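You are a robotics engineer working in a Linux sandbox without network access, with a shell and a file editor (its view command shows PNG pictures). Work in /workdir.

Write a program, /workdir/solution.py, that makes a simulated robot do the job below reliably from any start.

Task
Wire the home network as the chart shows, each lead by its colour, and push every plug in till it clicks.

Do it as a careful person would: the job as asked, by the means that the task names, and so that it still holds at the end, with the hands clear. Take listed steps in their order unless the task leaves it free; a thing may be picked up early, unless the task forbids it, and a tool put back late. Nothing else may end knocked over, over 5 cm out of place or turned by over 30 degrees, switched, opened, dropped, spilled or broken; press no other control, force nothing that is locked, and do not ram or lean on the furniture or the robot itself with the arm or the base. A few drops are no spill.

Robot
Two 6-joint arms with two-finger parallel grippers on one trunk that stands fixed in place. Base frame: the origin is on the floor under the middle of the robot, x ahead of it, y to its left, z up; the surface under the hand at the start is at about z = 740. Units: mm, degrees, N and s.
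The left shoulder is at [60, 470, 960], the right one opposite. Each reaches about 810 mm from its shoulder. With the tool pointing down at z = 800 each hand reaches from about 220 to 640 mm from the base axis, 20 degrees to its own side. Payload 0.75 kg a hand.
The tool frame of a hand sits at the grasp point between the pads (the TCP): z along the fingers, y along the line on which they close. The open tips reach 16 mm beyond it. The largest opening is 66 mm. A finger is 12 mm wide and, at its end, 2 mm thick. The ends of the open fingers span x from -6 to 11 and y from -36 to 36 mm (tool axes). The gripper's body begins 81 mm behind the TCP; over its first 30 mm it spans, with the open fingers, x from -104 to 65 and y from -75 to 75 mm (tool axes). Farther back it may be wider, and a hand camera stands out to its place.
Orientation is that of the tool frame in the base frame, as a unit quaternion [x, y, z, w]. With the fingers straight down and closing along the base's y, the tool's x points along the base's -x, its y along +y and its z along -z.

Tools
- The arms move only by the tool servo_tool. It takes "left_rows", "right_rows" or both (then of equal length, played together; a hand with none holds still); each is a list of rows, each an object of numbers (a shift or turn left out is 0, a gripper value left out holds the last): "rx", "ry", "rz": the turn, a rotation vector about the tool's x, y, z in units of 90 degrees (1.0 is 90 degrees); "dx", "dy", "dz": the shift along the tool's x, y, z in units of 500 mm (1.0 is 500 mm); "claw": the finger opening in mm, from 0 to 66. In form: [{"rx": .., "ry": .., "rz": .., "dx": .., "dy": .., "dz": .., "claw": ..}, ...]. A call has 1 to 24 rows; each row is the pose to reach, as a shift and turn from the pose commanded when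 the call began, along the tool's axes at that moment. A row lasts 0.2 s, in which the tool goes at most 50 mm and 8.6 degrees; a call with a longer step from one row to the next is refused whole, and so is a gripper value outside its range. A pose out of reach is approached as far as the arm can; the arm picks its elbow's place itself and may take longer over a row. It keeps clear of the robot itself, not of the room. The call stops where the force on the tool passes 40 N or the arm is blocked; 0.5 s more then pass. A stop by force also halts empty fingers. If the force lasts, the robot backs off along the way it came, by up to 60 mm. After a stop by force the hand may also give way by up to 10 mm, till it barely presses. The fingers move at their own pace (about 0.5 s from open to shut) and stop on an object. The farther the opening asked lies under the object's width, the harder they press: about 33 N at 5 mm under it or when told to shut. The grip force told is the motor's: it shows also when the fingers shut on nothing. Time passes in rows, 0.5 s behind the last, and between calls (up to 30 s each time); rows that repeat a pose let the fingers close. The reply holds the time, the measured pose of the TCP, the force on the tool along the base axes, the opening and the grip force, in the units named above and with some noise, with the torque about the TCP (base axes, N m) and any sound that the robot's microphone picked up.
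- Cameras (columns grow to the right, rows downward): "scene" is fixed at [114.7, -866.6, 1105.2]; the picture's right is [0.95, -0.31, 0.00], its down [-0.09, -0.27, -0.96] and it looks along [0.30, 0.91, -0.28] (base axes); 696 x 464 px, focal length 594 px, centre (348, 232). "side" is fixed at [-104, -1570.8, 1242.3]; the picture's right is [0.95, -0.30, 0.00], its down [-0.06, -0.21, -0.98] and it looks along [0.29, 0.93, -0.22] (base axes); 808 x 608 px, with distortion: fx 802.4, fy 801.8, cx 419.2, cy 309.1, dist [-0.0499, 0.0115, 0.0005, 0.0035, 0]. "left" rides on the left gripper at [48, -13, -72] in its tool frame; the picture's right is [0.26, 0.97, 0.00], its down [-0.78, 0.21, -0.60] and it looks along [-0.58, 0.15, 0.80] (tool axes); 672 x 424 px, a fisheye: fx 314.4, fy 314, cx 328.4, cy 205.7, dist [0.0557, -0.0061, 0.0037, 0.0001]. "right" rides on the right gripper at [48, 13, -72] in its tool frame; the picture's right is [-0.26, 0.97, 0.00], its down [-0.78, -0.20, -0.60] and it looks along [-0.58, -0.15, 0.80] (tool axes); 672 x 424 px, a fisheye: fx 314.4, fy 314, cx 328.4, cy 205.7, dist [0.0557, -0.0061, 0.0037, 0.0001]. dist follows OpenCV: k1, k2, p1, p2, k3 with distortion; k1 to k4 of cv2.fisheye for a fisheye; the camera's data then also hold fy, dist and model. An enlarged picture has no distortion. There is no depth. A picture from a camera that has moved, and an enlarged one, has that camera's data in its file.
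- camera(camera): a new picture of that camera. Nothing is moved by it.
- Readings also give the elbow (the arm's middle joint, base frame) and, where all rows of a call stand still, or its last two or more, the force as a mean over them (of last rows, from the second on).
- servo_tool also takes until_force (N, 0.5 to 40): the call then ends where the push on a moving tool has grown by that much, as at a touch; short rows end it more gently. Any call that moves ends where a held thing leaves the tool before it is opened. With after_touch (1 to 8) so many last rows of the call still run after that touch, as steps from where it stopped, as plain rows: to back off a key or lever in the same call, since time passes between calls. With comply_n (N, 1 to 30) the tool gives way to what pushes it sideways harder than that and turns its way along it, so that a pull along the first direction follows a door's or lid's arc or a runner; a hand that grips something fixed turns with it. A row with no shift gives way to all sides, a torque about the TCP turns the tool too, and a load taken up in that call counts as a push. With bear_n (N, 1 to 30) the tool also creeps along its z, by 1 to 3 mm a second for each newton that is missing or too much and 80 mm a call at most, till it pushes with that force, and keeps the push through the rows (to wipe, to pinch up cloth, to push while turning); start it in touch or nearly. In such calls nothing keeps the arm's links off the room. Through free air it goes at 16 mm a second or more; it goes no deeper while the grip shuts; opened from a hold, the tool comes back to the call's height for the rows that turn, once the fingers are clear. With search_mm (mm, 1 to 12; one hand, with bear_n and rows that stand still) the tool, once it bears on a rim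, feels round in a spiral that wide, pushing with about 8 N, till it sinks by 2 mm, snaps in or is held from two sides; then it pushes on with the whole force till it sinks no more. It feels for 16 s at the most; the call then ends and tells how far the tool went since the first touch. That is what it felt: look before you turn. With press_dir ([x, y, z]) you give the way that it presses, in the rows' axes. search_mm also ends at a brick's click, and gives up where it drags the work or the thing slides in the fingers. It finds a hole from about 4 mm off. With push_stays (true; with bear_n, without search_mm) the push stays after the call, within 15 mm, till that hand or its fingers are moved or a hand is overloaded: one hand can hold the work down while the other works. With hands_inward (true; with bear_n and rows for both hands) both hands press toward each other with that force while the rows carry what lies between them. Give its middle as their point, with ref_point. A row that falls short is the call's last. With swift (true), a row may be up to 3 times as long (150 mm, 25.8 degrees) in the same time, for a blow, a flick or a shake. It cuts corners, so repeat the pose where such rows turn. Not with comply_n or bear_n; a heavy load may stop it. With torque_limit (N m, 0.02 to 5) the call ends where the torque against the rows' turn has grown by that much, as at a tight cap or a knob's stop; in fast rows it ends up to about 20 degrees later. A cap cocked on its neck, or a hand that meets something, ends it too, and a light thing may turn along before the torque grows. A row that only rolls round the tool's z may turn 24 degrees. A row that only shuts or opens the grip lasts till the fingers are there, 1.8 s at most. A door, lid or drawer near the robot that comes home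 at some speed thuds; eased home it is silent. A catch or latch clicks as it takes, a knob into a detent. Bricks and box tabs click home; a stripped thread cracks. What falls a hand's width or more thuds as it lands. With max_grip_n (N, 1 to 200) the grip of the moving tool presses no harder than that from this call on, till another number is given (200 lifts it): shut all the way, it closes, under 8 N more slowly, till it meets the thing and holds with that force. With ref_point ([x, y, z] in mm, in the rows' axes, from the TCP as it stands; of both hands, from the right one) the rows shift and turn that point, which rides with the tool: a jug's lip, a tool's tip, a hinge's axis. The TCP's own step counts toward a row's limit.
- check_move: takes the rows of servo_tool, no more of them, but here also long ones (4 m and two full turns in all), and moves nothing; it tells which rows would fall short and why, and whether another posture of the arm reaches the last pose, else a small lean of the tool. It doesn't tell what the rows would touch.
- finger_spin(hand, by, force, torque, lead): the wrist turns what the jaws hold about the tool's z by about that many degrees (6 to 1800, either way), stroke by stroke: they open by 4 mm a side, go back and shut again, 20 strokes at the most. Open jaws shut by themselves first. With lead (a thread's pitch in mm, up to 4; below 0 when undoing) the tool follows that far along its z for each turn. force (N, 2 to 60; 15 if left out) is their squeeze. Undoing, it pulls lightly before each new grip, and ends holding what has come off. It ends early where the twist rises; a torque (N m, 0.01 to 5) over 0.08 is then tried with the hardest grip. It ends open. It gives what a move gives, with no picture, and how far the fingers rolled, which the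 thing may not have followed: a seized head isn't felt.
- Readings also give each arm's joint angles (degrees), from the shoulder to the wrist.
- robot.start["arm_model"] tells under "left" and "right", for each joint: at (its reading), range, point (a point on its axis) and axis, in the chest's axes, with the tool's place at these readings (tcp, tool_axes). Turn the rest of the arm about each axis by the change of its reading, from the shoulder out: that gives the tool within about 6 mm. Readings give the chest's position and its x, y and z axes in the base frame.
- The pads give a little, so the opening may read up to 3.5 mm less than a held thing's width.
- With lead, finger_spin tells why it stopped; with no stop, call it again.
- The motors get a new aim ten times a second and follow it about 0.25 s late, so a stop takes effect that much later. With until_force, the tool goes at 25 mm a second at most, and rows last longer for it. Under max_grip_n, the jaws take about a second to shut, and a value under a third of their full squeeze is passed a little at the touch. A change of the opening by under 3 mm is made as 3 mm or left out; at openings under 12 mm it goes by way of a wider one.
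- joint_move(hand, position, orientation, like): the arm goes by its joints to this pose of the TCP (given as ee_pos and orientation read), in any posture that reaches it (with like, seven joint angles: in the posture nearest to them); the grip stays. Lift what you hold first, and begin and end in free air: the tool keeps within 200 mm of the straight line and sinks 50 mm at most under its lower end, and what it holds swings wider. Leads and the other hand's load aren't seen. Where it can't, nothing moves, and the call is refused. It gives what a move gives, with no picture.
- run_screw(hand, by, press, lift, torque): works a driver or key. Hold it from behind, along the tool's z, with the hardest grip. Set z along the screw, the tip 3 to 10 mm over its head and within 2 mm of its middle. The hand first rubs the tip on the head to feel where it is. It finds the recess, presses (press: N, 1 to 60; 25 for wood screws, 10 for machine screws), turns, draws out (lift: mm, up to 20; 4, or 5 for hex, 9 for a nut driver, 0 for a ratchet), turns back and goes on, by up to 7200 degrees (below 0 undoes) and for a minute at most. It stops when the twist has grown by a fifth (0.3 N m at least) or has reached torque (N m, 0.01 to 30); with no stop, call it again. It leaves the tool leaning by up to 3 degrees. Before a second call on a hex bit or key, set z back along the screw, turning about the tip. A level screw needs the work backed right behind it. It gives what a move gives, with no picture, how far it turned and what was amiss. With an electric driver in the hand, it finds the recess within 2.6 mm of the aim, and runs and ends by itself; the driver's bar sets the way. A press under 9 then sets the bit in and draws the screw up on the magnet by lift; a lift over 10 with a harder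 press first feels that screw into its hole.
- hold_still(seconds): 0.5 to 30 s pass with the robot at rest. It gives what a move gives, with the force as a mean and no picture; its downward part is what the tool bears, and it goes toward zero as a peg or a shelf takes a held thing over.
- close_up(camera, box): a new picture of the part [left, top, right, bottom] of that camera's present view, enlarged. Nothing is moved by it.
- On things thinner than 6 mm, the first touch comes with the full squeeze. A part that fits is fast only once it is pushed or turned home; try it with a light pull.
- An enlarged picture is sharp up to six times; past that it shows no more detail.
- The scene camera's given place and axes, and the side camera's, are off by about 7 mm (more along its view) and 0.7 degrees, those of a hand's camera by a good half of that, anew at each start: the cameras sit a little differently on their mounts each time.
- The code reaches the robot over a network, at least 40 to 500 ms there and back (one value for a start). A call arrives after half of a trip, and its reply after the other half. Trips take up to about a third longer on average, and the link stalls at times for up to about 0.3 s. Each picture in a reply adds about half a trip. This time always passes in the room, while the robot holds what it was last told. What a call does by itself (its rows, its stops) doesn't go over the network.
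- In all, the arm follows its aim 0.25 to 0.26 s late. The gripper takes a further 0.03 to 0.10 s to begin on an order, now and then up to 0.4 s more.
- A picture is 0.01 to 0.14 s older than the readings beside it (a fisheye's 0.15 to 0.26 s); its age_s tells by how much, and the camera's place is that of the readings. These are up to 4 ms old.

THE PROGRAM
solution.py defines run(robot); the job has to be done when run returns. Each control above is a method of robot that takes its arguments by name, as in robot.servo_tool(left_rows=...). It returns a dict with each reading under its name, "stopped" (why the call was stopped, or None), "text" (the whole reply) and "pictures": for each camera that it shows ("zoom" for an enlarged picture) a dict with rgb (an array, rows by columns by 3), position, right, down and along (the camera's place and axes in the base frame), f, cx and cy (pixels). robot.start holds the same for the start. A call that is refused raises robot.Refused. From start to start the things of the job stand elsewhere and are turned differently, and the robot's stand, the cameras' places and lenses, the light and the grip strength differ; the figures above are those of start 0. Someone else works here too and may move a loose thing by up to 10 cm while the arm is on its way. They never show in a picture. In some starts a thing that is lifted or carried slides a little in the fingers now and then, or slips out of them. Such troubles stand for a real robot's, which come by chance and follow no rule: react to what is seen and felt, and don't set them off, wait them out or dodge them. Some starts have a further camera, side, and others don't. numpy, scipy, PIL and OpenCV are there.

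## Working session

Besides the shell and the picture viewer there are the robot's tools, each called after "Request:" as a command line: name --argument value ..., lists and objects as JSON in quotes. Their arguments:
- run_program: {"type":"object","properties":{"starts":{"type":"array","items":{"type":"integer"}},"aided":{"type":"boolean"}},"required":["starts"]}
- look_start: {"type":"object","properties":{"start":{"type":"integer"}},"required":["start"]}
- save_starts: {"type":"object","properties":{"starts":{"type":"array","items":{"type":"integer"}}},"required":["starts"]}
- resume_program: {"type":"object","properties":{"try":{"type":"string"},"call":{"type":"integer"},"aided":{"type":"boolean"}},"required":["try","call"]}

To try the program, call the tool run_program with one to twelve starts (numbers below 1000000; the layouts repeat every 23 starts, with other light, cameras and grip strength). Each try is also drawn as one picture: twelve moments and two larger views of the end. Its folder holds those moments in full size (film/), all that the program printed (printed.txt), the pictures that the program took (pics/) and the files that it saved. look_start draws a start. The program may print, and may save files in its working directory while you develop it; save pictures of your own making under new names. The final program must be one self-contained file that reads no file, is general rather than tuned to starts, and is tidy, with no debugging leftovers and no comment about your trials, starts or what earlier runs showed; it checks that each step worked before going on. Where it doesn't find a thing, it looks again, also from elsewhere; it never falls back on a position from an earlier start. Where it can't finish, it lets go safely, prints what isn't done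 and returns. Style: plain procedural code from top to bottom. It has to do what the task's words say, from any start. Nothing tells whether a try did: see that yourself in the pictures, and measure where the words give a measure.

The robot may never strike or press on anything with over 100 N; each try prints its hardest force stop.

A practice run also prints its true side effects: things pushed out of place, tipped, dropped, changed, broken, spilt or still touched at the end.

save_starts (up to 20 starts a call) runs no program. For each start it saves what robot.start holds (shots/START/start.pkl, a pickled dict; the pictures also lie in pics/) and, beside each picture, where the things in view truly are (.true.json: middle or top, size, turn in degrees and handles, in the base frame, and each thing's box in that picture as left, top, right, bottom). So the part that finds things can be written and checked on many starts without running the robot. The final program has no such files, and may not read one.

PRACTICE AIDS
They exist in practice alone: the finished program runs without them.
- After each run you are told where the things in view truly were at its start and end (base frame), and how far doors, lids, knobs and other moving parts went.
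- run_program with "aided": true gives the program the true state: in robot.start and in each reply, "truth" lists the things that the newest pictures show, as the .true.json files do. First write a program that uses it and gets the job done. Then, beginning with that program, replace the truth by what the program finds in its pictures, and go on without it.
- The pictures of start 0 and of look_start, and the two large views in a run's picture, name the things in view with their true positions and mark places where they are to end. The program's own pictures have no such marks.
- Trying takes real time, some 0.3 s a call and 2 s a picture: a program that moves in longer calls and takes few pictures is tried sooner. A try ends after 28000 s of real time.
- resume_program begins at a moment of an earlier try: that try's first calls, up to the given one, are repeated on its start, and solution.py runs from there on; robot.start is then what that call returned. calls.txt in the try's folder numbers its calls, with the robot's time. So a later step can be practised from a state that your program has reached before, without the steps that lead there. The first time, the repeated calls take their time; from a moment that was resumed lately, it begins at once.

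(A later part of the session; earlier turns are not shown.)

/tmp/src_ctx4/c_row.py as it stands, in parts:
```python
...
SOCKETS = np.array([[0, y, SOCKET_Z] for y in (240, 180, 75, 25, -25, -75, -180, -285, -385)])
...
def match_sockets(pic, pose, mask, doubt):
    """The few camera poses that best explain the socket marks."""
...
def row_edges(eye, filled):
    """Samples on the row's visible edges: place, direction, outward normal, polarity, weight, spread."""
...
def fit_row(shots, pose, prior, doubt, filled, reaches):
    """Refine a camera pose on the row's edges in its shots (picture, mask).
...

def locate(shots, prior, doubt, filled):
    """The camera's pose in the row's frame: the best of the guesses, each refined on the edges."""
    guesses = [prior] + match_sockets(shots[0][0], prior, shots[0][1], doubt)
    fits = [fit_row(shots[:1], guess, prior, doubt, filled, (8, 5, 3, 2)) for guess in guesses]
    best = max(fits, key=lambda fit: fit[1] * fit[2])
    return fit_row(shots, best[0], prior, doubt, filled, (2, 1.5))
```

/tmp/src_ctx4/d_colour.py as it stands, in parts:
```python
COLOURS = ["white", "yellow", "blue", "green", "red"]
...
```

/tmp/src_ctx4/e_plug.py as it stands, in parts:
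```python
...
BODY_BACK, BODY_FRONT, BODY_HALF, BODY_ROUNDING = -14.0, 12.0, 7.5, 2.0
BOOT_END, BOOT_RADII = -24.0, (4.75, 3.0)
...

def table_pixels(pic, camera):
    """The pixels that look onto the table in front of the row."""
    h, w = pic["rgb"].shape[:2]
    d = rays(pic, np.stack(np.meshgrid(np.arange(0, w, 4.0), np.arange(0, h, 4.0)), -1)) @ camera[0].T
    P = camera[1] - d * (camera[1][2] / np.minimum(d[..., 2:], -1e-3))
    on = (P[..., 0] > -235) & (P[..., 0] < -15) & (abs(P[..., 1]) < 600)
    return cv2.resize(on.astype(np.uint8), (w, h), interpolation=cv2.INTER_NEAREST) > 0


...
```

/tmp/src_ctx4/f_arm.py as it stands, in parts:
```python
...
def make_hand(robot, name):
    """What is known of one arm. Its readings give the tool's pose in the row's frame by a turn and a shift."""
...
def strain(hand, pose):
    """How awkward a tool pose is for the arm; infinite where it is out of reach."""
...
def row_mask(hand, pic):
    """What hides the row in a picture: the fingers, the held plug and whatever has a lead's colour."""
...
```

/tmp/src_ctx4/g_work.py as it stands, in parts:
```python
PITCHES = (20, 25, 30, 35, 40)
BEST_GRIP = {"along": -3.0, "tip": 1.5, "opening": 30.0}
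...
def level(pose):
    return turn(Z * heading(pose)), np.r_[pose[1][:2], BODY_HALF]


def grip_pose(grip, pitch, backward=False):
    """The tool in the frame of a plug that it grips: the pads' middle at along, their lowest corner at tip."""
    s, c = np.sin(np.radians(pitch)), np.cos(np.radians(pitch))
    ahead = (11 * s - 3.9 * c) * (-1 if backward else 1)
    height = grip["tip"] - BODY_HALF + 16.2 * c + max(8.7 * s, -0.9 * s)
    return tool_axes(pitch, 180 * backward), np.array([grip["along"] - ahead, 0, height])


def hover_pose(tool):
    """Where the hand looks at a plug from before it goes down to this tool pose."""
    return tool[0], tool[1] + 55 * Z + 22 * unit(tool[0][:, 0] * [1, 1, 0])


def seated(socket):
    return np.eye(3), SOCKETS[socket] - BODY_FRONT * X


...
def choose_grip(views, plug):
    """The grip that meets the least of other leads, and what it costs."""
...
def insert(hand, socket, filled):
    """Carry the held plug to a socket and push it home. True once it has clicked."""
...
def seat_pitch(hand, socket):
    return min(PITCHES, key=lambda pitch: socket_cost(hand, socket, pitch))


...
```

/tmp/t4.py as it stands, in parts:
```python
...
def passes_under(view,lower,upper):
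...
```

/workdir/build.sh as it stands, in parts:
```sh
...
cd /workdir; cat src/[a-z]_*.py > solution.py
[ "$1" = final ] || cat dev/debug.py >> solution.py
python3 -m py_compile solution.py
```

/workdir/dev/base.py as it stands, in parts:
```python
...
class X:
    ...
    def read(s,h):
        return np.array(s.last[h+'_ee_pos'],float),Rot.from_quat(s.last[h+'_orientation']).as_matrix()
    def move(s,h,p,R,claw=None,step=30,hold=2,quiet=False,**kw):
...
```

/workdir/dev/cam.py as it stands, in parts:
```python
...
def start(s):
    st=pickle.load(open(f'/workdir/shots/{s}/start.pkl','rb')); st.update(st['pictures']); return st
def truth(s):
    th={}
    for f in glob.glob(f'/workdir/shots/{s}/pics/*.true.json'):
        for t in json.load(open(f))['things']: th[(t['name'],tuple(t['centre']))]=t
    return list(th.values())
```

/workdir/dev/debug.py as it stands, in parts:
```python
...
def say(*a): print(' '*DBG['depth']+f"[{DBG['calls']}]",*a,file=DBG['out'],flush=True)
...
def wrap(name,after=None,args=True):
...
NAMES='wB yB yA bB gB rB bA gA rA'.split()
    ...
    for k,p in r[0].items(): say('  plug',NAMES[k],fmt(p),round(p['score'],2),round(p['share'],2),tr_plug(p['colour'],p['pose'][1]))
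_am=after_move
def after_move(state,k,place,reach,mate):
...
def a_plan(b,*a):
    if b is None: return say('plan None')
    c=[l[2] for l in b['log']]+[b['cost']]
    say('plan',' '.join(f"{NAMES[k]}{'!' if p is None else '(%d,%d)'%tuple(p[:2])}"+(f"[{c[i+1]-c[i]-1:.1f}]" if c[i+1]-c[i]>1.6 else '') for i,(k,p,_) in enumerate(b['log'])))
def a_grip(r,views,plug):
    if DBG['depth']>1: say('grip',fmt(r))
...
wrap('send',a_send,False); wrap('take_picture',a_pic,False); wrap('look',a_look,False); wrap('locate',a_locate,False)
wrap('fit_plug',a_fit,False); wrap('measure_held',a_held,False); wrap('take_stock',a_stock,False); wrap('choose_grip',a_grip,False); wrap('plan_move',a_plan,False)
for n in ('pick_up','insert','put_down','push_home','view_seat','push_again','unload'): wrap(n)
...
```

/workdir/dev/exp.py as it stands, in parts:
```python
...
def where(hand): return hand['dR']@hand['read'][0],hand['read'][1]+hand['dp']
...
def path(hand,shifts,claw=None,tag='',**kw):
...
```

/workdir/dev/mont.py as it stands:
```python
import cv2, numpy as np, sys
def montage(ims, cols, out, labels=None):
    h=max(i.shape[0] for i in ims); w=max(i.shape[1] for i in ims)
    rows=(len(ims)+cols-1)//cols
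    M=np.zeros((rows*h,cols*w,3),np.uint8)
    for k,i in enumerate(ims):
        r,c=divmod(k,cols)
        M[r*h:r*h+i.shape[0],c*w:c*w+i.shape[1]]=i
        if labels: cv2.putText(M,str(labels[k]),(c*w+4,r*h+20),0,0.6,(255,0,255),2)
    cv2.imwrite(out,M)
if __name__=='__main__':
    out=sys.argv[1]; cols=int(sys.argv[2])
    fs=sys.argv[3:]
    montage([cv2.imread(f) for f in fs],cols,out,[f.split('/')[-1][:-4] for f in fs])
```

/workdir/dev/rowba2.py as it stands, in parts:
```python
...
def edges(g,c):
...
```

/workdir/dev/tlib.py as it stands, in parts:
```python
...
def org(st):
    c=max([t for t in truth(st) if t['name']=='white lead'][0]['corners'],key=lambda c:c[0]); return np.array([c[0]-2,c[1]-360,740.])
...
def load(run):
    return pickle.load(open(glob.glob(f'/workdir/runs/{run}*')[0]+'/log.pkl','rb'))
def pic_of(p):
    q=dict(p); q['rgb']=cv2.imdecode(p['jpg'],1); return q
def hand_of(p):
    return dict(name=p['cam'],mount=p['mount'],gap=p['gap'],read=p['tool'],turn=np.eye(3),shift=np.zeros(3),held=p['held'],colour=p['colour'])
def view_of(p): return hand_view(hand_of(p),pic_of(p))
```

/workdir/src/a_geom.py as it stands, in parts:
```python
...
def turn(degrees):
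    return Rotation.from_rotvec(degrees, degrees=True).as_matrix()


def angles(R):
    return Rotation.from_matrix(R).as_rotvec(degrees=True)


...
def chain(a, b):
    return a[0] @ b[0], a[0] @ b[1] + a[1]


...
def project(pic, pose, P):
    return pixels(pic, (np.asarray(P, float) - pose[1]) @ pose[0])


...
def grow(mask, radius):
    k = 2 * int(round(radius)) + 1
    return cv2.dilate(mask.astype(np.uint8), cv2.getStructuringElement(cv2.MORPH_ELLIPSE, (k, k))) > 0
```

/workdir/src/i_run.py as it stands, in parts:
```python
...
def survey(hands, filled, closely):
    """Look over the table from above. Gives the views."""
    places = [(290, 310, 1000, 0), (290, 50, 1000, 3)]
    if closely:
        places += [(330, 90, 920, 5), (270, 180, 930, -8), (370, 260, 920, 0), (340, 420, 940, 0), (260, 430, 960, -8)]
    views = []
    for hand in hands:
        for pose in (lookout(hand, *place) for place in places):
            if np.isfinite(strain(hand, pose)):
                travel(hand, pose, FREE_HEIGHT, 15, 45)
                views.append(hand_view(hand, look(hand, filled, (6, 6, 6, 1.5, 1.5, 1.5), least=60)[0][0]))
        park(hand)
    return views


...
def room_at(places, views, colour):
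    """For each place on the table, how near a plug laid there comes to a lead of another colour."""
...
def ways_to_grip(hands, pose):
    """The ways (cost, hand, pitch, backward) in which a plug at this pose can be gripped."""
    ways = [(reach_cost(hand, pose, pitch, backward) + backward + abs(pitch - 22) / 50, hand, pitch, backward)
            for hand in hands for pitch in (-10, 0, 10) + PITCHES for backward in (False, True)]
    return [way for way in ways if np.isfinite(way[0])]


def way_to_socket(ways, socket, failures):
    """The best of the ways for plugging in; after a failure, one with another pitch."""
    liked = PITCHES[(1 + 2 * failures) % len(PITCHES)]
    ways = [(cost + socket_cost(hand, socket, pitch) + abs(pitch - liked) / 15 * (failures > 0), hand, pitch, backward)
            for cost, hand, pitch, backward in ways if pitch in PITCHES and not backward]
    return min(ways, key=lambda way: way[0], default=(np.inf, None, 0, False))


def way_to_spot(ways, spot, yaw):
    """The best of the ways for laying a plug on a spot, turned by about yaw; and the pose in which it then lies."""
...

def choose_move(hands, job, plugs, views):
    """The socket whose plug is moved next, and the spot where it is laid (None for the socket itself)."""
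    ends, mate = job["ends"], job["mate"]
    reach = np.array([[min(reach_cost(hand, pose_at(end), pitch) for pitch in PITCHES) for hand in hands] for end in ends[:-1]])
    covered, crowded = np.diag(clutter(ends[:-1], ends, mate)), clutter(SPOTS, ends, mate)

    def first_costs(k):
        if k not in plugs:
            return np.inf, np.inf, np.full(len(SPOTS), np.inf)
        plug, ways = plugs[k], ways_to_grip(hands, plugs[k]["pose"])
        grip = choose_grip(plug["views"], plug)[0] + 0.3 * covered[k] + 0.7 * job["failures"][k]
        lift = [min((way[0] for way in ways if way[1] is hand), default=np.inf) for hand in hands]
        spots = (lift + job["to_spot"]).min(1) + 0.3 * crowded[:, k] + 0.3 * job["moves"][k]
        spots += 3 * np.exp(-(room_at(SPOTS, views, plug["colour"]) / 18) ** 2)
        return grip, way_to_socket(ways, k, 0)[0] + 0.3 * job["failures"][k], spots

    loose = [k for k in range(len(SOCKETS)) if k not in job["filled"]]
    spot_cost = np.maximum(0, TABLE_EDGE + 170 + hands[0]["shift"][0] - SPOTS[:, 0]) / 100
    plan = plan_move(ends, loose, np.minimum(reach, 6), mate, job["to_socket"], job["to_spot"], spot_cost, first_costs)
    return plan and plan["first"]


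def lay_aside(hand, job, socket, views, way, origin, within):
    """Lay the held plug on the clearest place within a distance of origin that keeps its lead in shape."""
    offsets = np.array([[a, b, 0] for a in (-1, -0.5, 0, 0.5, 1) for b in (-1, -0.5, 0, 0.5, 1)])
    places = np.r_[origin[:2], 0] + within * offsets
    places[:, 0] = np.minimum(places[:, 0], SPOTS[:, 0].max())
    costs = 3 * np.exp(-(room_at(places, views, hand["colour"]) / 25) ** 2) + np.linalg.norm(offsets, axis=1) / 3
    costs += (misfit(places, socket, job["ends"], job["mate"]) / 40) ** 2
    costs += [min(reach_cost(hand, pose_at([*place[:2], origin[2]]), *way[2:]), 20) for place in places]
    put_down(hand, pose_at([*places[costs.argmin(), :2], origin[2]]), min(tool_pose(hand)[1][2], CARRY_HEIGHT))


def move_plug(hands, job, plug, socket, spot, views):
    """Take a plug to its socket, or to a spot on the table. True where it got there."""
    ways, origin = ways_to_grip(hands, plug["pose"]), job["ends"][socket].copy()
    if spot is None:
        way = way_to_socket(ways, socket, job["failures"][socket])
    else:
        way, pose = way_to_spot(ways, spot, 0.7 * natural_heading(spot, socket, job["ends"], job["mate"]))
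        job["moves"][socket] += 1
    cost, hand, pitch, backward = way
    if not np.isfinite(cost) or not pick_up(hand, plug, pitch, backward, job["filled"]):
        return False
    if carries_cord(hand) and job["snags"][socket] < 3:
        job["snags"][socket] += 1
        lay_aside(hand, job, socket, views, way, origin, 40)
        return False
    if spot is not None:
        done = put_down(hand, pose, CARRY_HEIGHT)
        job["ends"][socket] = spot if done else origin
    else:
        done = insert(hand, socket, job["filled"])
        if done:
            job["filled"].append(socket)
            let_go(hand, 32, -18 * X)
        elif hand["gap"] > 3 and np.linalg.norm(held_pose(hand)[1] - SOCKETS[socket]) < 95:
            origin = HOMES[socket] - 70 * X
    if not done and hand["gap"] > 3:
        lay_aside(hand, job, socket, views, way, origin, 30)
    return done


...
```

```bash
cd /workdir && cat > src/h_plan.py <<'EOF'
# The plan is made on a table of lead ends: row k holds x, y and heading of the plug that belongs in socket k, and
# the last row the white lead's fixed end. over[a, b] tells whether lead a lies on lead b. An end is moved to one of
# the SPOTS or, as the place after the last spot, into its socket. The search handles many states at once.
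CORD_LENGTH = 363.0
HOMES = np.array([[-BODY_FRONT, y, 0] for y in SOCKETS[:, 1]] + [[-BOOT_END - 5, 360, 0]])
SPOTS = np.array([[x, y, 0] for y in range(-460, 301, 20) for x in range(-60, -165, -25)], float)
SPOTS_PER_BAND = 15
IN_SOCKET = len(SPOTS)
TABLE_EDGE = 240.0
HOOK_COST = 5.0
BEAM = 500
W, WAY, COV, PRE = 1.0, 0.5, 0.8, 10


def pose_at(end):
    return turn(Z * end[2]), np.r_[end[:2], BODY_HALF]


def as_complex(places):
    return (places[..., 0] + 1j * places[..., 1]).astype(np.complex64)


def lead_path(end, other):
    """About where a lead with these two ends lies."""
    plugs = np.stack([end, other], -2)
    back = -np.exp(1j * np.radians(plugs[..., 2]))
    boot = as_complex(plugs) - BOOT_END * back
    handle = boot + 0.573 * np.sqrt(np.maximum(CORD_LENGTH ** 2 - abs(np.diff(boot)) ** 2, 0)) * back
    t = np.linspace(0, 1, 22)
    cord = boot @ [(1 - t) ** 3, t ** 3] + handle @ [3 * t * (1 - t) ** 2, 3 * t * t * (1 - t)]
    return np.concatenate([as_complex(plugs), cord], -1).astype(np.complex64)


def distances(places, paths):
    """From each place to each lead's path."""
    return abs(places[..., None, None] - paths[..., None, :, :]).min(-1)


def clutter(apart, lead):
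    """What it costs to grip a plug of a lead, at these distances from all leads."""
    own = np.arange(len(COLOURS)) == np.asarray(lead)[..., None]
    return 3 * np.exp(-(np.where(own, np.inf, apart).min(-1) / 26) ** 2)


def misfit(job, socket, place, other):
    """What it costs that an end at place comes too near to crossing its lead's other end, or too far from it."""
    d = as_complex(place - other)
    return (np.maximum(0, np.maximum(65 - d.imag * job["side"][socket], abs(d) - 290)) / 20) ** 2


def natural_heading(job, socket, place, other):
    """How a loose end at place is turned outward by its cord."""
    return np.clip(0.3 * (abs(as_complex(place - other)) - 130), 0, 60) * job["side"][socket]


def tangle(job, states, socket):
    """What it costs to carry an end to each place while other leads lie on its own: past their plugs, it hooks them."""
    y = states["ends"][:, None, :, 1]
    beyond = (job["places"][socket, :, 1, None] - y) * np.sign(y - y[..., socket, None])
    upper = states["over"][:, None, job["lead"], job["lead"][socket]]
    return (upper * (0.25 + HOOK_COST * np.clip(beyond / 30 + 0.5, 0, 1))).sum(2)


def pick(states, rows):
    return {key: value[rows] for key, value in states.items()}


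def after_moves(job, states, socket, place, cost):
    """Change each state by its move."""
    rows, other, own = np.arange(len(socket)), job["mate"][socket], job["lead"][socket]
    ends, over = states["ends"], states["over"]
    ends[rows, socket], states["reach"][rows, socket] = job["places"][socket, place], job["lift"][place]
    states["place"][rows, socket] = place
    for a, b in ((socket, other), (other, socket)):
        loose = states["place"][rows, a] != IN_SOCKET
        ends[rows, a, 2] = natural_heading(job, a, ends[rows, a], ends[rows, b]) * loose
    states["paths"][rows, own] = path = lead_path(ends[rows, socket], ends[rows, other])
    apart = distances(path, states["paths"]).min(1)
    apart[rows, own] = np.inf
    over[rows, :, own] &= apart < 28
    over[rows, own] = over[rows, own] & (apart < 28) | (apart < 16) & ~over[rows, :, own]
    return dict(states, cost=states["cost"] + cost, moves=np.hstack([states["moves"], np.c_[socket, place]]))


def work_left(job, states):
    """A guess at the cost of finishing. It also notes how far each plug is covered."""
    mate, lead, y = job["mate"], job["lead"], states["ends"][..., 1]
    loose = states["place"] != IN_SOCKET
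    states["covered"] = clutter(distances(as_complex(states["ends"]), states["paths"]), lead)
    between = (y[:, :, None] - y[:, None]) * (y[:, :, None] - HOMES[:, 1]) < 0
    in_way = (between * states["over"][:, lead][:, :, lead] * np.where(loose, WAY, HOOK_COST)[:, :, None]).sum(1)
    alone = (states["reach"] + job["finishing"][np.arange(len(mate)), states["place"][:, mate]]).min(2)
    alone = np.minimum(alone, alone[:, mate]) / (1 + loose[:, mate])
    return np.where(loose, alone + COV * states["covered"] + in_way, 0).sum(1)


def moves_to_try(job, states, first_costs):
    """Each loose end into its socket, or onto the best spot in each band of the table: state, socket, place, cost."""
    apart, moves = distances(as_complex(SPOTS), states["paths"]), []
    for k, places in enumerate(job["places"][:-1]):
        end, other = states["ends"][:, k, None], states["ends"][:, job["mate"][k], None]
        other_place = states["place"][:, job["mate"][k]]
        if first_costs is None:
            cost = (states["reach"][:, k, None] + job["lay"][k]).min(2) + states["covered"][:, k, None]
            cost[:, :-1] += clutter(apart, job["lead"][k])
        else:
            cost = first_costs[k][None]
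        wrong = misfit(job, k, places, other)
        wrong[other_place == IN_SOCKET, -1] = 0
        needless = (abs(as_complex(places - end)) < 35) & (states["reach"][:, k].min(1, keepdims=True) < 1)
        cost = cost + 1 + wrong + tangle(job, states, k) + 3 * needless
        cost[states["place"][:, k] == IN_SOCKET] = np.inf
        merit = cost + job["left"][k][:, other_place].T
        best = merit[:, :-1].reshape(len(cost), -1, SPOTS_PER_BAND).argmin(2) + np.arange(0, IN_SOCKET, SPOTS_PER_BAND)
        best = np.c_[best, np.full(len(cost), IN_SOCKET)]
        merit = np.take_along_axis(merit, best, 1)
        rows, bands = np.nonzero(merit < np.minimum(merit.min(1, keepdims=True) + 3.5, 60))
        moves.append((rows, np.full(len(rows), k), best[rows, bands], cost[rows, best[rows, bands]]))
    return [np.concatenate(column) for column in zip(*moves)]


def plan_moves(job, state, first_costs):
    """The moves (socket, place) of the cheapest way to finish that a beam search finds."""
    beam = {key: np.array([value]) for key, value in state.items()}
    best_cost, best_moves = np.inf, []
    for depth in range(24):
        rows, socket, place, cost = moves_to_try(job, beam, None if depth else first_costs)
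        if not len(rows):
            break
        states = after_moves(job, pick(beam, rows), socket, place, cost)
        left = work_left(job, states)
        order = np.argsort(states["cost"] + W * left)
        done = order[left[order] == 0]
        if len(done) and states["cost"][done[0]] < best_cost:
            best_cost, best_moves = states["cost"][done[0]], states["moves"][done[0]]
        elif depth == 0:
            best_moves = states["moves"][order[0]]
        order = order[(states["cost"] + left)[order] < best_cost]
        kinds = np.c_[states["place"] // 10, states["over"].reshape(len(rows), -1)].astype(np.uint8)[order]
        if not len(order):
            break
        beam = pick(states, order[np.sort(np.unique(kinds, axis=0, return_index=True)[1])[:BEAM]])
    global LAST_COST; LAST_COST = best_cost
    return np.reshape(best_moves, (-1, 2)).astype(int)


def reach_cost(hand, plug_pose, pitch, backward=False):
    tool = chain(level(plug_pose), grip_pose(BEST_GRIP, pitch, backward))
    return strain(hand, tool) + 0.3 * strain(hand, hover_pose(tool))


def socket_cost(hand, socket, pitch):
    return 1.5 * strain(hand, chain(seated(socket), grip_pose(BEST_GRIP, pitch))) + abs(pitch - 25) / 60


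def reach_costs(hands, places):
    """For each place and each hand, how awkward it is to grip a plug there."""
    return np.array([[min(reach_cost(hand, pose_at(place), pitch) for pitch in PITCHES) for hand in hands]
                     for place in places])


def add_lead_costs(job):
    """Work out what it costs to finish each lead, were it alone on the table.

    left: by an end, its place and the other end's place. finishing: by the gripped end, the other's place and the hand.
    """
    lift, places = job["lift"], job["places"]
    job["left"] = left = np.zeros((len(HOMES), len(lift), len(lift)))
    job["finishing"] = finishing = np.full((len(HOMES), len(lift), 2), 30.0)
    for k in list(range(len(SOCKETS))) * 5:
        other = job["mate"][k]
        left[k] = np.minimum(lift[:, None] + finishing[k], lift + finishing[other][:, None]).min(2)
        total = left[k] + misfit(job, k, places[k][:, None], places[other])
        left[k, -1, -1] = total[-1, -1] = 0
        finishing[k] = np.minimum(1 + (total[..., None] + job["lay"][k][:, None]).min(0), 30)


def make_job(hands, wiring):
    """All that is kept from step to step; its lists have an entry for each socket."""
    count = len(SOCKETS)
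    mate, lead = np.zeros(len(HOMES), int), np.zeros(len(HOMES), int)
    for number, colour in enumerate(COLOURS):
        pair = (wiring[colour] + [count])[:2]
        mate[pair], lead[pair] = pair[::-1], number
    lift = reach_costs(hands, SPOTS)
    overhang = np.maximum(0, TABLE_EDGE + 170 + hands[0]["shift"][0] - SPOTS[:, :1])
    lay = lift + overhang / 100 + 0.15 * (SPOTS[:, :1] > -80)
    job = {"wiring": wiring, "mate": mate, "lead": lead, "side": np.sign(HOMES[:, 1] - HOMES[mate, 1]),
           "places": np.array([np.vstack([SPOTS, home]) for home in HOMES]), "lift": np.vstack([lift, [np.inf] * 2]),
           "lay": [np.vstack([lay, [socket_cost(hand, k, seat_pitch(hand, k)) for hand in hands]]) for k in range(count)],
           "ends": HOMES.copy(), "filled": [], "idle": 0,
           "failures": [0] * count, "moves": [0] * count, "snags": [0] * count, "doubtful": [False] * count}
    add_lead_costs(job)
    return job


def present_state(hands, job, over):
    ends = job["ends"]
    place = abs(as_complex(ends[:, None] - SPOTS)).argmin(1)
    place[job["filled"] + [-1]] = IN_SOCKET
    first = [job["wiring"][colour][0] for colour in COLOURS]
    return {"ends": ends, "place": place, "over": over, "paths": lead_path(ends[first], ends[job["mate"][first]]),
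            "reach": np.where(place[:, None] == IN_SOCKET, np.inf, np.minimum(reach_costs(hands, ends), 6)),
            "cost": 0.0, "moves": np.zeros(0, int)}


EOF
cat > dev/t_plan.py <<'EOF'
import sys,os; sys.path.insert(0,'/workdir/dev')
from tlib import *
import tlib
exec(os.environ.get('P',''),tlib.__dict__)
class R_: pass
r=R_(); r.start=start(0)
hands=[make_hand(r,'right'),make_hand(r,'left')]
wiring=dict(white=[0],yellow=[1,2],blue=[3,6],green=[4,7],red=[5,8])
name={k:c[0]+('B' if k==min(v) else 'A') for c,v in wiring.items() for k in v}
for s in map(int,sys.argv[1:]):
    O=org(s); T=truth(s)
    for h in hands: h['shift']=-O
    job=make_job(hands,wiring); lead=job['lead']; ends=job['ends']
    for c,v in wiring.items():
        ends[v]=sorted([(*(np.array(t['centre'])-O)[:2],(t['yaw']+270)%360-180) for t in T if t['name']==c+' plug'],key=lambda a:-a[1])
    st=present_state(hands,job,None); paths=st['paths']
    touch=distances(paths,paths).min(1)<16
    for order in ([0,1,2,3,4],[4,3,2,1,0]):
        o=np.array(order); st['over']=over=touch&(o[:,None]>o)
        ap=distances(as_complex(SPOTS),paths); cn=clutter(distances(as_complex(ends),paths),lead)
        fc=[cn[k]+(st['reach'][k]+job['lay'][k]).min(1)+np.r_[clutter(ap,lead[k]),0] for k in range(9)]
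        t1=time.time(); M=plan_moves(job,st,fc); dt=time.time()-t1
        txt=[]; S={k:np.array([v]) for k,v in st.items()}
        for k,p in M:
            work_left(job,S); tg=tangle(job,S,k)[0,p]; cv=S['covered'][0,k]
            txt.append(f"{name[k]}{'!' if p==IN_SOCKET else '(%d,%d)'%tuple(SPOTS[p,:2])}"+(f'<T{tg:.1f}>' if tg>1.1 else '')+(f'<c{cv:.1f}>' if cv>1.2 else ''))
            S=after_moves(job,S,np.array([k]),np.array([p]),0)
        print(s,','.join(COLOURS[a][0]+'/'+COLOURS[b][0] for a,b in zip(*np.nonzero(over))),f"{dt:.0f}s n={len(M)} c={tlib.LAST_COST:.1f}",' '.join(txt),flush=True)
EOF
python3 dev/t_plan.py 0 2 5 7 8 11
```

```text
0 g/y 7s n=15 c=21.8 yB(-85,140) rB! bB(-85,-180) bA(-85,-280) bB(-110,-40) bA! rA! gA(-160,-100) yA! bB(-110,20) gB! gA! wB! yB! bB!
0 y/g 8s n=15 c=22.1 yA(-85,-40) yB(-85,140) gA(-85,40) yA! rB! bB(-110,-120) bA! bB(-110,-20) rA! gA(-135,-80) bB! gB! wB! yB! gA!
2 r/y 7s n=13 c=26.3 gB(-85,120) gA(-160,-100) wB! yB! gB! yA! rB! rA! gA! bB(-60,-120) bA! bB(-110,0) bB!
2 y/r 7s n=14 c=24.7 yA(-85,-160) rB! yA(-110,-20) rA! gA(-135,-80) wB! gB! gA! bB(-60,-120) bA! yB! yA! bB(-110,0) bB!
5  8s n=16 c=26.8 gA(-110,-20) gB(-160,80) gA(-85,-200) wB! yA(-135,-40) rB! gB(-85,-140) yB! yA! gB! bB(-85,-120) bA! bB(-110,20) rA! bB! gA!
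5  8s n=16 c=26.8 gA(-110,-20) gB(-160,80) gA(-85,-200) wB! yA(-135,-40) rB! gB(-85,-140) yB! yA! gB! bB(-85,-120) bA! bB(-110,20) rA! bB! gA!
7 r/y 10s n=20 c=29.3 bA(-60,-260) rA(-60,-220) rB(-60,-140) rA! rB(-60,-300) wB! gB(-60,120) yB! bB(-135,-80) yA(-60,-40) bA! yA(-60,80) bB! gA(-85,-80) yA(-160,120) gB! gA(-60,-240) rB! yA! gA!
7 y/r 9s n=17 c=24.8 wB! gB(-60,120) yB! yA(-60,0) yA(-60,80) rB! bB(-60,0) bA(-60,-220) bB! bA(-60,-40) rA! bA! gA(-110,-80) yA(-160,120) gB! yA! gA!
8 g/y,r/y 11s n=21 c=27.9 rA(-85,-260) rB(-160,-140) wB! gB(-85,200) rA! yB(-85,80) gA(-110,140) yA(-85,20) gA(-85,-80) rB(-85,-260) gB! yB! gA(-60,-180) bB(-85,-100) yA! rB(-160,-320) gA! bA! bB! rB(-85,-100) rB!
8 y/g,y/r 7s n=15 c=20.8 gB(-85,60) wB! yB! yA(-110,120) rB! bB(-110,-40) bA(-110,-220) rA(-85,-320) bA! rA! gA(-135,-100) bB! gB! yA! gA!
11 g/y,r/y 8s n=15 c=20.9 bB(-85,-360) rA(-110,-300) gA(-110,-160) gB(-85,-40) wB! gA! gB(-110,-160) yB! yA! rB! gB! bB(-85,-120) bA! bB! rA!
11 y/g,y/r 6s n=12 c=19.7 wB! yB! yA(-60,120) rB! rA! gA(-135,-100) gB! yA! gA! bB(-60,-120)<c1.6> bA! bB!
```

```bash
cd /workdir && sed -i 's/cost = cost + 1 + wrong/cost = cost + MOVE_COST + wrong/; s/np.minimum(1 + (total/np.minimum(MOVE_COST + (total/; s/^HOOK_COST = 5.0/MOVE_COST, HOOK_COST = 1.5, 6.0/' src/h_plan.py
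t(){ echo "$1: $(P="$1" python3 dev/t_plan.py 0 2 5 7 8 11 | grep -o '[0-9]*s n=[0-9]* c=[0-9.inf]*' | tr '=s' '  ' | awk '{t+=$1;n+=$3;c+=$5; s=s" "$5} END{print t/NR,n/NR,c/NR,s}')"; }
(t "W=1.0"; t "W=1.3"; t "W=1.3;WAY=1.2" ; t "W=1.15;COV=0.4") & (t "WAY=1.2"; t "W=1.6;WAY=0.8;COV=0.5"; t "W=1.2;BEAM=1000"); wait
```

```text
W=1.0: 7.58333 14.9167 31.6667  29.3 29.3 32.8 31.7 34.5 34.5 37.3 33.3 36.3 26.9 28.4 25.7
WAY=1.2: 7.75 14.8333 31.8167  29.4 29.3 32.8 31.7 34.5 34.5 37.5 34.4 35.8 27.8 28.4 25.7
W=1.6;WAY=0.8;COV=0.5: 7.41667 14.75 31.5333  29.4 29.3 32.8 31.7 34.0 34.0 37.5 33.3 36.3 26.3 28.1 25.7
W=1.3: 7.41667 14.75 31.7083  29.4 29.3 32.8 31.7 34.5 34.5 37.3 34.3 36.3 26.3 28.4 25.7
W=1.3;WAY=1.2: 6.91667 14.5833 31.8083  29.4 29.3 32.8 31.7 34.5 34.5 37.5 35.0 35.1 27.8 28.4 25.7
W=1.2;BEAM=1000: 14.1667 14.8333 31.5333  29.3 29.3 32.8 31.7 34.0 34.0 37.3 33.3 36.3 26.3 28.4 25.7
W=1.15;COV=0.4: 7 14.9167 31.6667  29.4 29.3 32.8 31.7 34.0 34.0 37.3 33.3 36.3 27.8 28.4 25.7
```

```bash
cd /workdir && python3 - <<'EOF'
s=open('src/h_plan.py').read()
s=s.replace("W, WAY, COV, PRE = 1.0, 0.5, 0.8, 10\n","").replace("np.where(loose, WAY, HOOK_COST)","np.where(loose, 0.8, HOOK_COST)").replace('COV * states','0.6 * states').replace('states["cost"] + W * left','states["cost"] + left').replace("    global LAST_COST; LAST_COST = best_cost\n","")
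open('src/h_plan.py','w').write(s)
t=open('dev/t_plan.py').read()
open('dev/t_plan.py','w').write(t.replace(" c={tlib.LAST_COST:.1f}",""))
s=open('src/e_plug.py').read()
s=s.replace('''def table_pixels(pic, camera):
    """The pixels that look onto the table in front of the row."""''','''def table_pixels(pic, camera, depth=235):
    """The pixels that look onto the table in front of the row, up to a depth from it."""''').replace("(P[..., 0] > -235)","(P[..., 0] > -depth)")
s+='''def passes_under(lower, upper):
    """Given where two leads show in a picture: where the first goes out of sight under the other and comes out again."""
    count, label, stats, _ = cv2.connectedComponentsWithStats(lower.astype(np.uint8))
    label = np.where((stats[:, cv2.CC_STAT_AREA] > 25)[label], label, 0).astype(np.float32)
    cover = grow(upper, 2) & (label == 0)
    high, low = label, np.where(label > 0, label, count)
    for _ in range(13):
        high, low = np.where(cover, cv2.dilate(high, None), high), np.where(cover, cv2.erode(low, None), low)
    return cover & (high > low)


def lead_pixels(view):
    """For each colour, where its lead shows in front of the row."""
    pic, camera = view["pic"], view["camera"]
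    free = table_pixels(pic, camera, 450) & ~view["mask"]
    shown = [(view["soft"]["white"] > 0.35) & table_pixels(pic, camera) & free]
    for colour in COLOURS[1:]:
        shaded = (view["soft"][colour] > 0.12) & (cv2.blur(view["hue"][colour], (3, 3)) > 0.6)
        shown.append(((view["soft"][colour] > 0.35) | shaded) & free)
    return shown


def layering(views):
    """over[a, b]: whether lead a is seen to lie on lead b."""
    votes = np.zeros((len(COLOURS), len(COLOURS)))
    for shown in map(lead_pixels, views):
        votes += [[a is not b and passes_under(b, a).any() for b in shown] for a in shown]
    return (votes > 0) & (votes >= votes.T / 2)


'''
open('src/e_plug.py','w').write(s)
EOF
cat > dev/t_over.py <<'EOF'
import sys; sys.path.insert(0,'/workdir/dev')
from tlib import *
PAL=[(255,255,255),(0,255,255),(255,80,0),(0,200,0),(0,0,255)]
def show(v):
    im=v['pic']['rgb'][:,:,::-1]//2; S=lead_pixels(v); r=[]
    for m,c in zip(S,PAL): im[m]=c
    for a in range(5):
        for b in range(5):
            if a!=b:
                m=passes_under(S[b],S[a])
                if m.any():
                    n,l,st,c=cv2.connectedComponentsWithStats(m.astype(np.uint8)); r.append(f'{COLOURS[a][0]}/{COLOURS[b][0]}')
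                    for q in c[1:]: cv2.circle(im,tuple(q.astype(int)),12,PAL[a],1)
    return im,','.join(r) or '-'
if __name__=='__main__':
  ims=[];lab=[]
  for s in (0,1,3,7,8,9,10,11,12,14,19,20):
    P=[p for p in pickle.load(open(f'/workdir/runs/015_start{s}/log.pkl','rb'))['pics'] if p.get('model')=='fisheye']
    txt=[]
    for i,p in enumerate(P[-2:]):
        im,t=show(view_of(p)); txt.append(t)
        if s in (7,8,12,14,19,20): ims.append(im[:300,100:600]); lab.append(str(s))
    print(s,len(P),' | '.join(txt))
  montage(ims,3,'/workdir/viz/a.png',lab)
EOF
python3 dev/t_over.py
```

```text
0 6 g/y | g/y
1 6 y/g | y/g
3 6 r/b | r/b
7 6 r/y | r/y
8 6 y/r,g/y,r/y | y/r,b/y,g/y
9 6 y/g,b/r | y/g,b/r
10 6 w/b,y/g,b/w | y/g,b/r
11 6 g/y,r/y | g/y,r/y
12 7 g/y | b/r,g/y
14 6 y/g | -
19 6 - | g/y,r/y
20 6 g/y | g/y
```

View /workdir/viz/a.png

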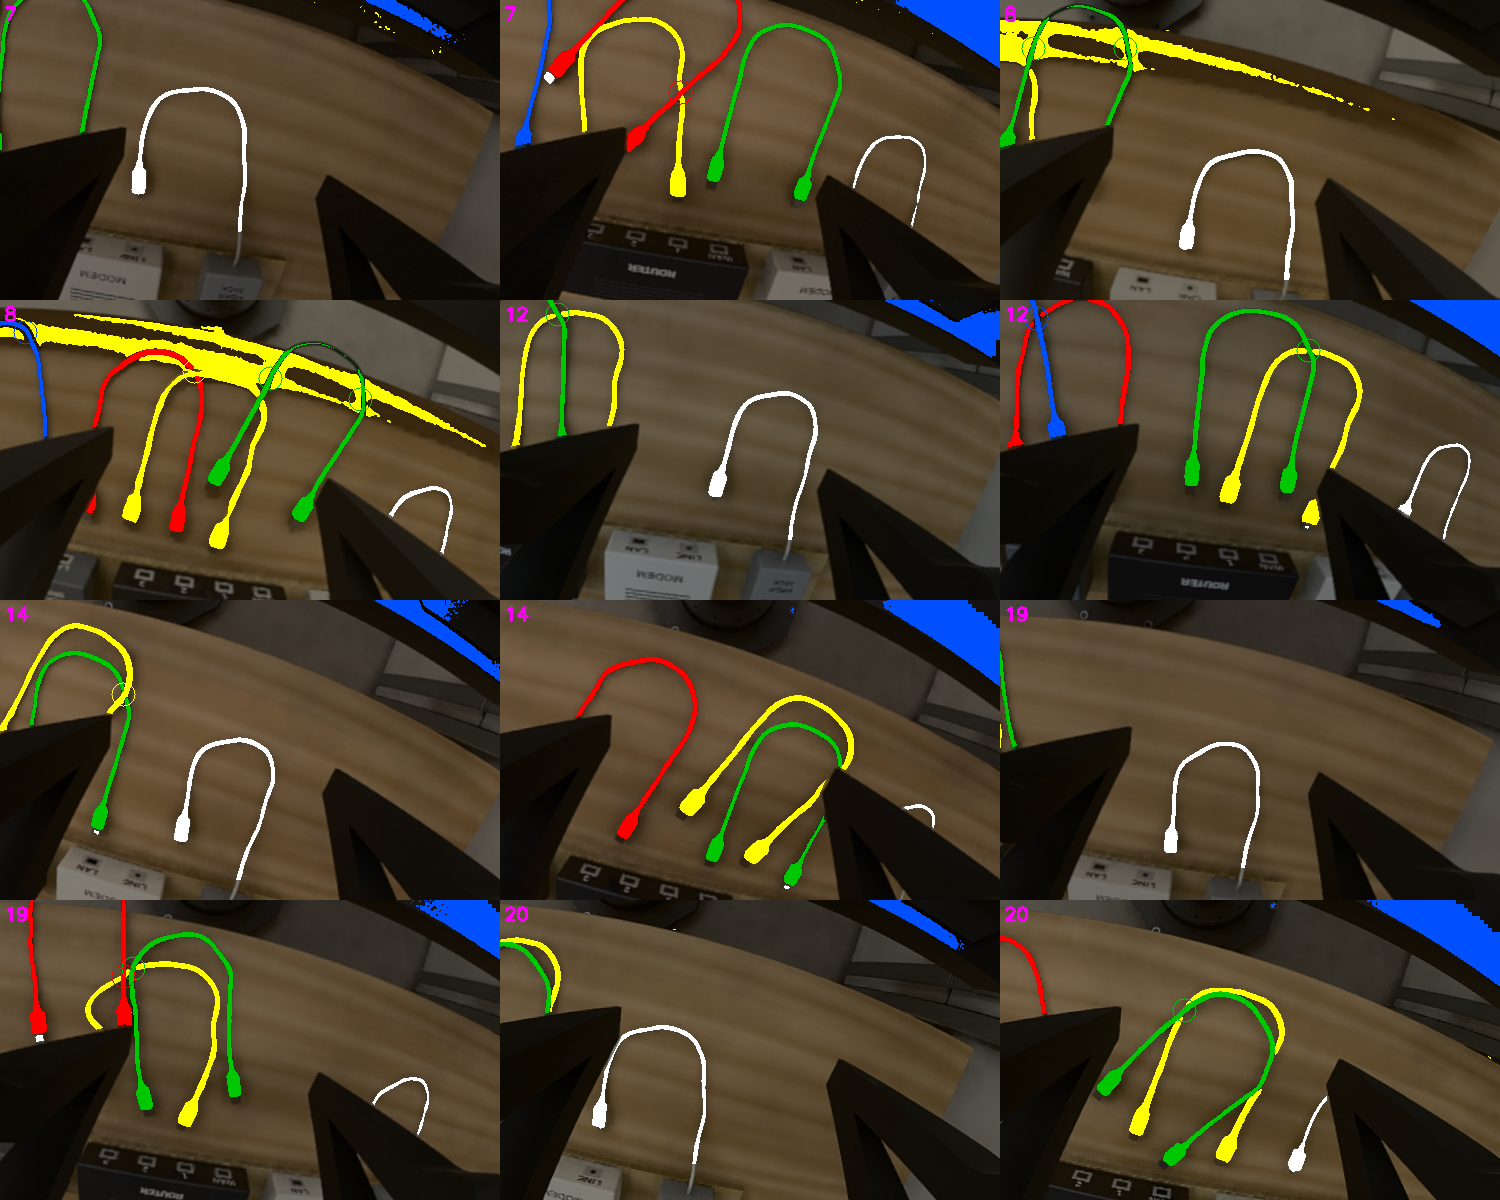

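```bash
cd /workdir && python3 - <<'EOF'
s=open('src/e_plug.py').read()
i=s.index('def lead_pixels'); 
s=s[:i]+'''def lead_pixels(view):
    """For each colour, where its lead shows in front of the row. White lies apart from the rest and is left out."""
    free = table_pixels(view["pic"], view["camera"], 450) & ~view["mask"]
    shown = {colour: (view["soft"][colour] > 0.35) & (colour != "white") for colour in COLOURS}
    for colour in ("green", "red"):
        shown[colour] |= (view["soft"][colour] > 0.15) & (cv2.blur(view["hue"][colour], (3, 3)) > 0.6)
    return [shown[colour] & free for colour in COLOURS]


def layering(views):
    """over[a, b]: whether lead a is seen to lie on lead b."""
    votes = np.zeros((len(COLOURS), len(COLOURS)))
    for shown in map(lead_pixels, views):
        votes += [[a is not b and passes_under(b, a).any() for b in shown] for a in shown]
    return (votes > 0) & (votes >= votes.T / 2)


'''
open('src/e_plug.py','w').write(s)

s=open('src/i_run.py').read()
def rep(a,b,new):
    global s
    i=s.index(a); j=s.index(b,i); s=s[:i]+new+s[j:]
s=s.replace("places = [(290, 310, 1000, 0), (290, 50, 1000, 3)]","places = [(290, 310, 1000, 0), (300, 170, 1000, -12), (290, 40, 1000, 3)]")
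rep('def choose_move','def lay_aside','''def seen_costs(hands, job, state, socket, plug, views):
    """What it costs to take a plug to each place, going by what the views show around it and on the spots."""
    if plug is None:
        return np.full(IN_SOCKET + 1, np.inf)
    ways, lead = ways_to_grip(hands, plug["pose"]), job["lead"][socket]
    covered = clutter(distances(as_complex(np.vstack([SPOTS, job["ends"][socket]])), state["paths"]), lead)
    grip = choose_grip(plug["views"], plug)[0] + 0.3 * covered[-1] + 0.7 * job["failures"][socket]
    lift = [min((way[0] for way in ways if way[1] is hand), default=np.inf) for hand in hands]
    spots = (lift + job["lay"][socket][:-1]).min(1) + 0.3 * covered[:-1] + 0.3 * job["moves"][socket]
    spots += 3 * np.exp(-(room_at(SPOTS, views, plug["colour"]) / 18) ** 2)
    return grip + np.r_[spots, way_to_socket(ways, socket, 0)[0] + 0.3 * job["failures"][socket]]


def choose_move(hands, job, plugs, views):
    """The socket whose plug is moved next and the spot where it is laid (None for the socket itself), if any."""
    state = present_state(hands, job, layering(views))
    moves = plan_moves(job, state, [seen_costs(hands, job, state, k, plugs.get(k), views) for k in range(len(SOCKETS))])
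    if not len(moves):
        return None
    socket, place = moves[0].tolist()
    return socket, None if place == IN_SOCKET else SPOTS[place]


''')
s=s.replace('(misfit(places, socket, job["ends"], job["mate"]) / 40) ** 2','misfit(job, socket, places, job["ends"][job["mate"][socket]]) / 4')
s=s.replace('''        way, pose = way_to_spot(ways, spot, 0.7 * natural_heading(spot, socket, job["ends"], job["mate"]))''','''        way, pose = way_to_spot(ways, spot, 0.7 * natural_heading(job, socket, spot, job["ends"][job["mate"][socket]]))''')
open('src/i_run.py','w').write(s)

s=open('dev/debug.py').read()
rep('_am=after_move','def a_grip','''def a_plan(M,job,st,fc):
    S={k:np.array([v]) for k,v in st.items()}; txt=[]
    for i,(k,p) in enumerate(M):
        work_left(job,S); tg=tangle(job,S,k)[0,p]; cv=S['covered'][0,k] if i else fc[k][p]
        txt.append(f"{NAMES[k]}{'!' if p==IN_SOCKET else '(%d,%d)'%tuple(SPOTS[p,:2])}"+(f'<T{tg:.1f}>' if tg>1.1 else '')+(f'[{cv:.1f}]' if cv>1.2 else ''))
        S=after_moves(job,S,np.array([k]),np.array([p]),0)
    say('plan',' '.join(txt) or 'None','| over',','.join(COLOURS[a][0]+'/'+COLOURS[b][0] for a,b in zip(*np.nonzero(st['over']))))
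''')
s=s.replace("wrap('plan_move',","wrap('plan_moves',")
open('dev/debug.py','w').write(s)
EOF
python3 dev/t_over.py
cat > dev/t_loc.py <<'EOF'
import sys,re; sys.path.insert(0,'/workdir/dev')
from tlib import *
from multiprocessing import Pool
def one(run):
    P=pickle.load(open(f'/workdir/runs/{run}/log.pkl','rb'))['pics']; out=[]
    L=[(int(m[1]),m[2]=='True') for m in (re.search(r'look pic (\d+) \w+ (\w+)',l) for l in open(f'/workdir/runs/{run}/log.txt')) if m]
    for i,was in L[:int(sys.argv[1])]:
        if was or i<4: continue
        p=P[i]; h=hand_of(p); pics=[pic_of(p)]
        if i+1<len(P) and P[i+1].get('model')!='fisheye' and 'prior' in P[i+1]: pics.append(pic_of(P[i+1]))
        t=time.time(); prior=chain(p['prior'],p['mount'])
        c,hits,share=locate([(q,row_mask(h,q)) for q in pics],prior,np.array([5,5,5,1.5,1.5,1.5]),p['filled'])
        out.append((run,i,hits,round(share,2),c[1]-prior[1],angles(c[0]@prior[0].T),p['prior'][1].round(),p['held'] is not None,len(p['filled']),round(time.time()-t,1)))
    return out,len(L[:int(sys.argv[1])])
for out,n in Pool(2).map(one,sys.argv[2:]):
    print(n,'looks',len(out),'failed before, now',sum(not(o[2]>=30 and o[3]>0.6) for o in out))
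    for o in out:
        if not(o[2]>=30 and o[3]>0.6): print(*o)
EOF
python3 - <<'EOF'
s=open('/workdir/src/c_row.py').read()
i=s.index('def locate')
s=s[:i]+'''def locate(shots, prior, doubt, filled):
    """The camera's pose in the row's frame: the best of the guesses, each refined on the edges."""
    guesses = [prior] + match_sockets(shots[0][0], prior, shots[0][1], doubt)
    guesses += [(prior[0], prior[1] + reach * side * np.array(way)) for reach in (4, 8) for side in (1, -1)
                for way in ((1, 1, 0), (1, -1, 0), (0, 0, 1), (1, 0, 0), (0, 1, 0))]
    fits = [fit_row(shots[:1], guess, prior, doubt, filled, (8, 5, 3, 2)) for guess in guesses]
    best = max(fits, key=lambda fit: fit[1] * fit[2])
    return fit_row(shots, best[0], prior, doubt, filled, (2, 1.5))


'''
open('/workdir/src/c_row.py','w').write(s)
EOF
python3 dev/t_loc.py 130 014_start1 014_start2 014_start7
```

```text
0 6 g/y | g/y
1 6 y/g | y/g
3 6 r/b | r/b
7 6 r/y | r/y
8 6 y/r,g/y | y/r,g/y
9 6 y/g,b/r | y/g,b/r
10 6 y/g | y/g,b/r
11 6 g/y,r/y | g/y,r/y
12 7 g/y | b/r,g/y
14 6 y/g | -
19 6 - | g/y,r/y
20 6 g/y | g/y
130 looks 30 failed before, now 24
014_start1 5 29 0.59 [ 0.47 -0.05  0.41] [-0.17 -0.42  0.12] [-216.  328.  261.] False 0 0.7
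014_start1 13 20 0.67 [-0.67  0.26 -0.63] [0.1  0.68 0.09] [-229.  335.  262.] False 0 0.7
014_start1 21 24 0.63 [ 0.16 -0.29  0.04] [-0.04 -0.1  -0.2 ] [-226.  335.  259.] False 0 0.7
014_start1 29 30 0.56 [ 0.17 -0.45  0.46] [-0.36 -0.31  0.01] [-229.  328.  262.] False 0 0.7
014_start1 37 17 0.57 [-0.62  0.31 -0.62] [0.12 0.64 0.11] [-227.  335.  261.] False 0 0.7
014_start1 45 21 0.6 [-0.93  0.15 -0.52] [0.06 0.75 0.09] [-228.  335.  261.] False 0 0.7
014_start1 53 26 0.47 [ 0.02 -0.57  0.05] [-0.23 -0.04 -0.32] [-230.  327.  264.] False 0 0.7
014_start1 55 27 0.71 [-1.05  0.37  0.11] [-0.32  0.64  0.45] [-118. -375.   75.] False 0 0.8
014_start1 65 24 0.69 [-1.12  0.1  -0.29] [0.06 0.73 0.11] [-231.  333.  261.] False 1 0.7
014_start1 77 23 0.66 [-0.86  0.15 -0.29] [0.1  0.59 0.1 ] [-230.  334.  261.] False 2 0.7
014_start1 91 25 0.71 [-0.94 -0.05 -0.2 ] [0.   0.58 0.02] [-230.  334.  260.] False 2 0.6
014_start1 103 18 0.47 [-0.14  0.17  0.05] [0.03 0.05 0.05] [-228.  332.  261.] False 3 0.6
014_start1 115 17 0.49 [-1.09  0.05 -0.14] [0.07 0.61 0.05] [-230.  331.  261.] False 4 0.6
014_start1 123 26 0.74 [-0.83 -0.05  0.06] [ 0.03  0.4  -0.01] [-230.  333.  259.] False 4 0.6
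014_start1 135 20 0.54 [-0.15 -0.04 -0.17] [ 0.03  0.15 -0.05] [-233.  328.  260.] False 5 0.6
014_start1 143 20 0.67 [-0.57  0.29 -0.65] [0.1  0.64 0.14] [-227.  333.  261.] False 5 0.6
014_start1 145 71 0.5 [-2.14  2.67 -0.47] [ 0.81 -0.07  0.76] [-96. -74.  77.] False 5 0.8
014_start1 147 64 0.46 [-0.55  2.2  -0.3 ] [0.63 0.1  0.58] [-81. -74.  71.] False 5 0.7
014_start1 155 22 0.52 [-0.18 -0.32 -0.34] [-0.18  0.27 -0.12] [-223.  331.  266.] False 5 0.6
014_start1 167 18 0.51 [-0.67  0.25 -0.29] [0.09 0.5  0.11] [-228.  334.  262.] False 6 0.6
014_start1 176 22 0.63 [-1.03  0.14 -0.46] [0.06 0.76 0.11] [-228.  334.  262.] False 6 0.6
014_start1 190 22 0.67 [ 0.11 -0.27  0.04] [-0.05 -0.09 -0.18] [-231.  335.  263.] False 7 0.6
014_start1 199 19 0.61 [-0.62  0.22 -0.69] [0.09 0.69 0.1 ] [-227.  332.  261.] False 7 0.6
014_start1 206 20 0.65 [-0.08  0.16  0.11] [ 0.08 -0.    0.01] [-227.  334.  262.] False 7 0.6
130 looks 34 failed before, now 3
014_start2 105 16 0.84 [ 0.26 -2.49  2.68] [ 0.36 -0.43 -1.24] [-109. -395.   76.] False 4 0.7
014_start2 107 28 0.88 [-0.91 -1.47  0.66] [-1.06 -0.44 -0.75] [-117. -380.   75.] False 4 0.7
014_start2 195 25 0.6 [-0.17 -0.11 -0.07] [ 0.04  0.14 -0.11] [-231. -352.  261.] False 7 0.6
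107 looks 31 failed before, now 2
014_start7 5 43 0.6 [-1.44  1.84 -0.59] [0.6  0.95 0.72] [-179.  269.  256.] False 0 0.7
014_start7 135 31 0.49 [-0.2  -1.33  0.35] [-0.55 -0.06 -0.47] [-168. -356.  262.] False 8 0.5
```

```bash
cd /workdir && cat > dev/v_loc.py <<'EOF'
import sys; sys.path.insert(0,'/workdir/dev')
from tlib import *
ims=[];lab=[]
for a in sys.argv[1:]:
    run,idx=a.split(':'); P=pickle.load(open(f'/workdir/runs/{run}/log.pkl','rb'))['pics']
    for i in map(int,idx.split(',')):
        p=P[i]; h=hand_of(p); pics=[pic_of(P[i]),pic_of(P[i+1])]; shots=[(q,row_mask(h,q)) for q in pics]
        prior=chain(p['prior'],p['mount']); filled=p['filled']
        best=locate(shots,prior,np.array([5,5,5,1.5,1.5,1.5]),filled); print(run,i,best[1:],best[0][1]-prior[1])
        for q,m in shots:
            im=q['rgb'][:,:,::-1].copy(); im[m]//=2
            if q.get('model')=='fisheye': sc=1
            else: sc=424/im.shape[0]; im=cv2.resize(im,None,fx=sc,fy=sc,interpolation=cv2.INTER_AREA)
            for pose,col in((prior,(0,0,255)),(best[0],(0,255,0))):
                for u in project(q,pose,row_edges(pose[1],filled)[0]): cv2.circle(im,tuple((u*sc).astype(int)),1,col,-1)
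            ims.append(im)
        ims[-2:]=[np.hstack(ims[-2:])[:,100:]]; lab.append(f'{run} {i}')
montage(ims,2,'/workdir/viz/a.png',lab)
EOF
python3 dev/v_loc.py 014_start1:55,147 014_start2:105,107
```

```text
014_start1 55 (27, 0.7105263157894737) [-1.05  0.37  0.11]
014_start1 147 (64, 0.45714285714285713) [-0.55  2.2  -0.3 ]
014_start2 105 (16, 0.8421052631578947) [ 0.26 -2.49  2.68]
014_start2 107 (28, 0.875) [-0.91 -1.47  0.66]
```

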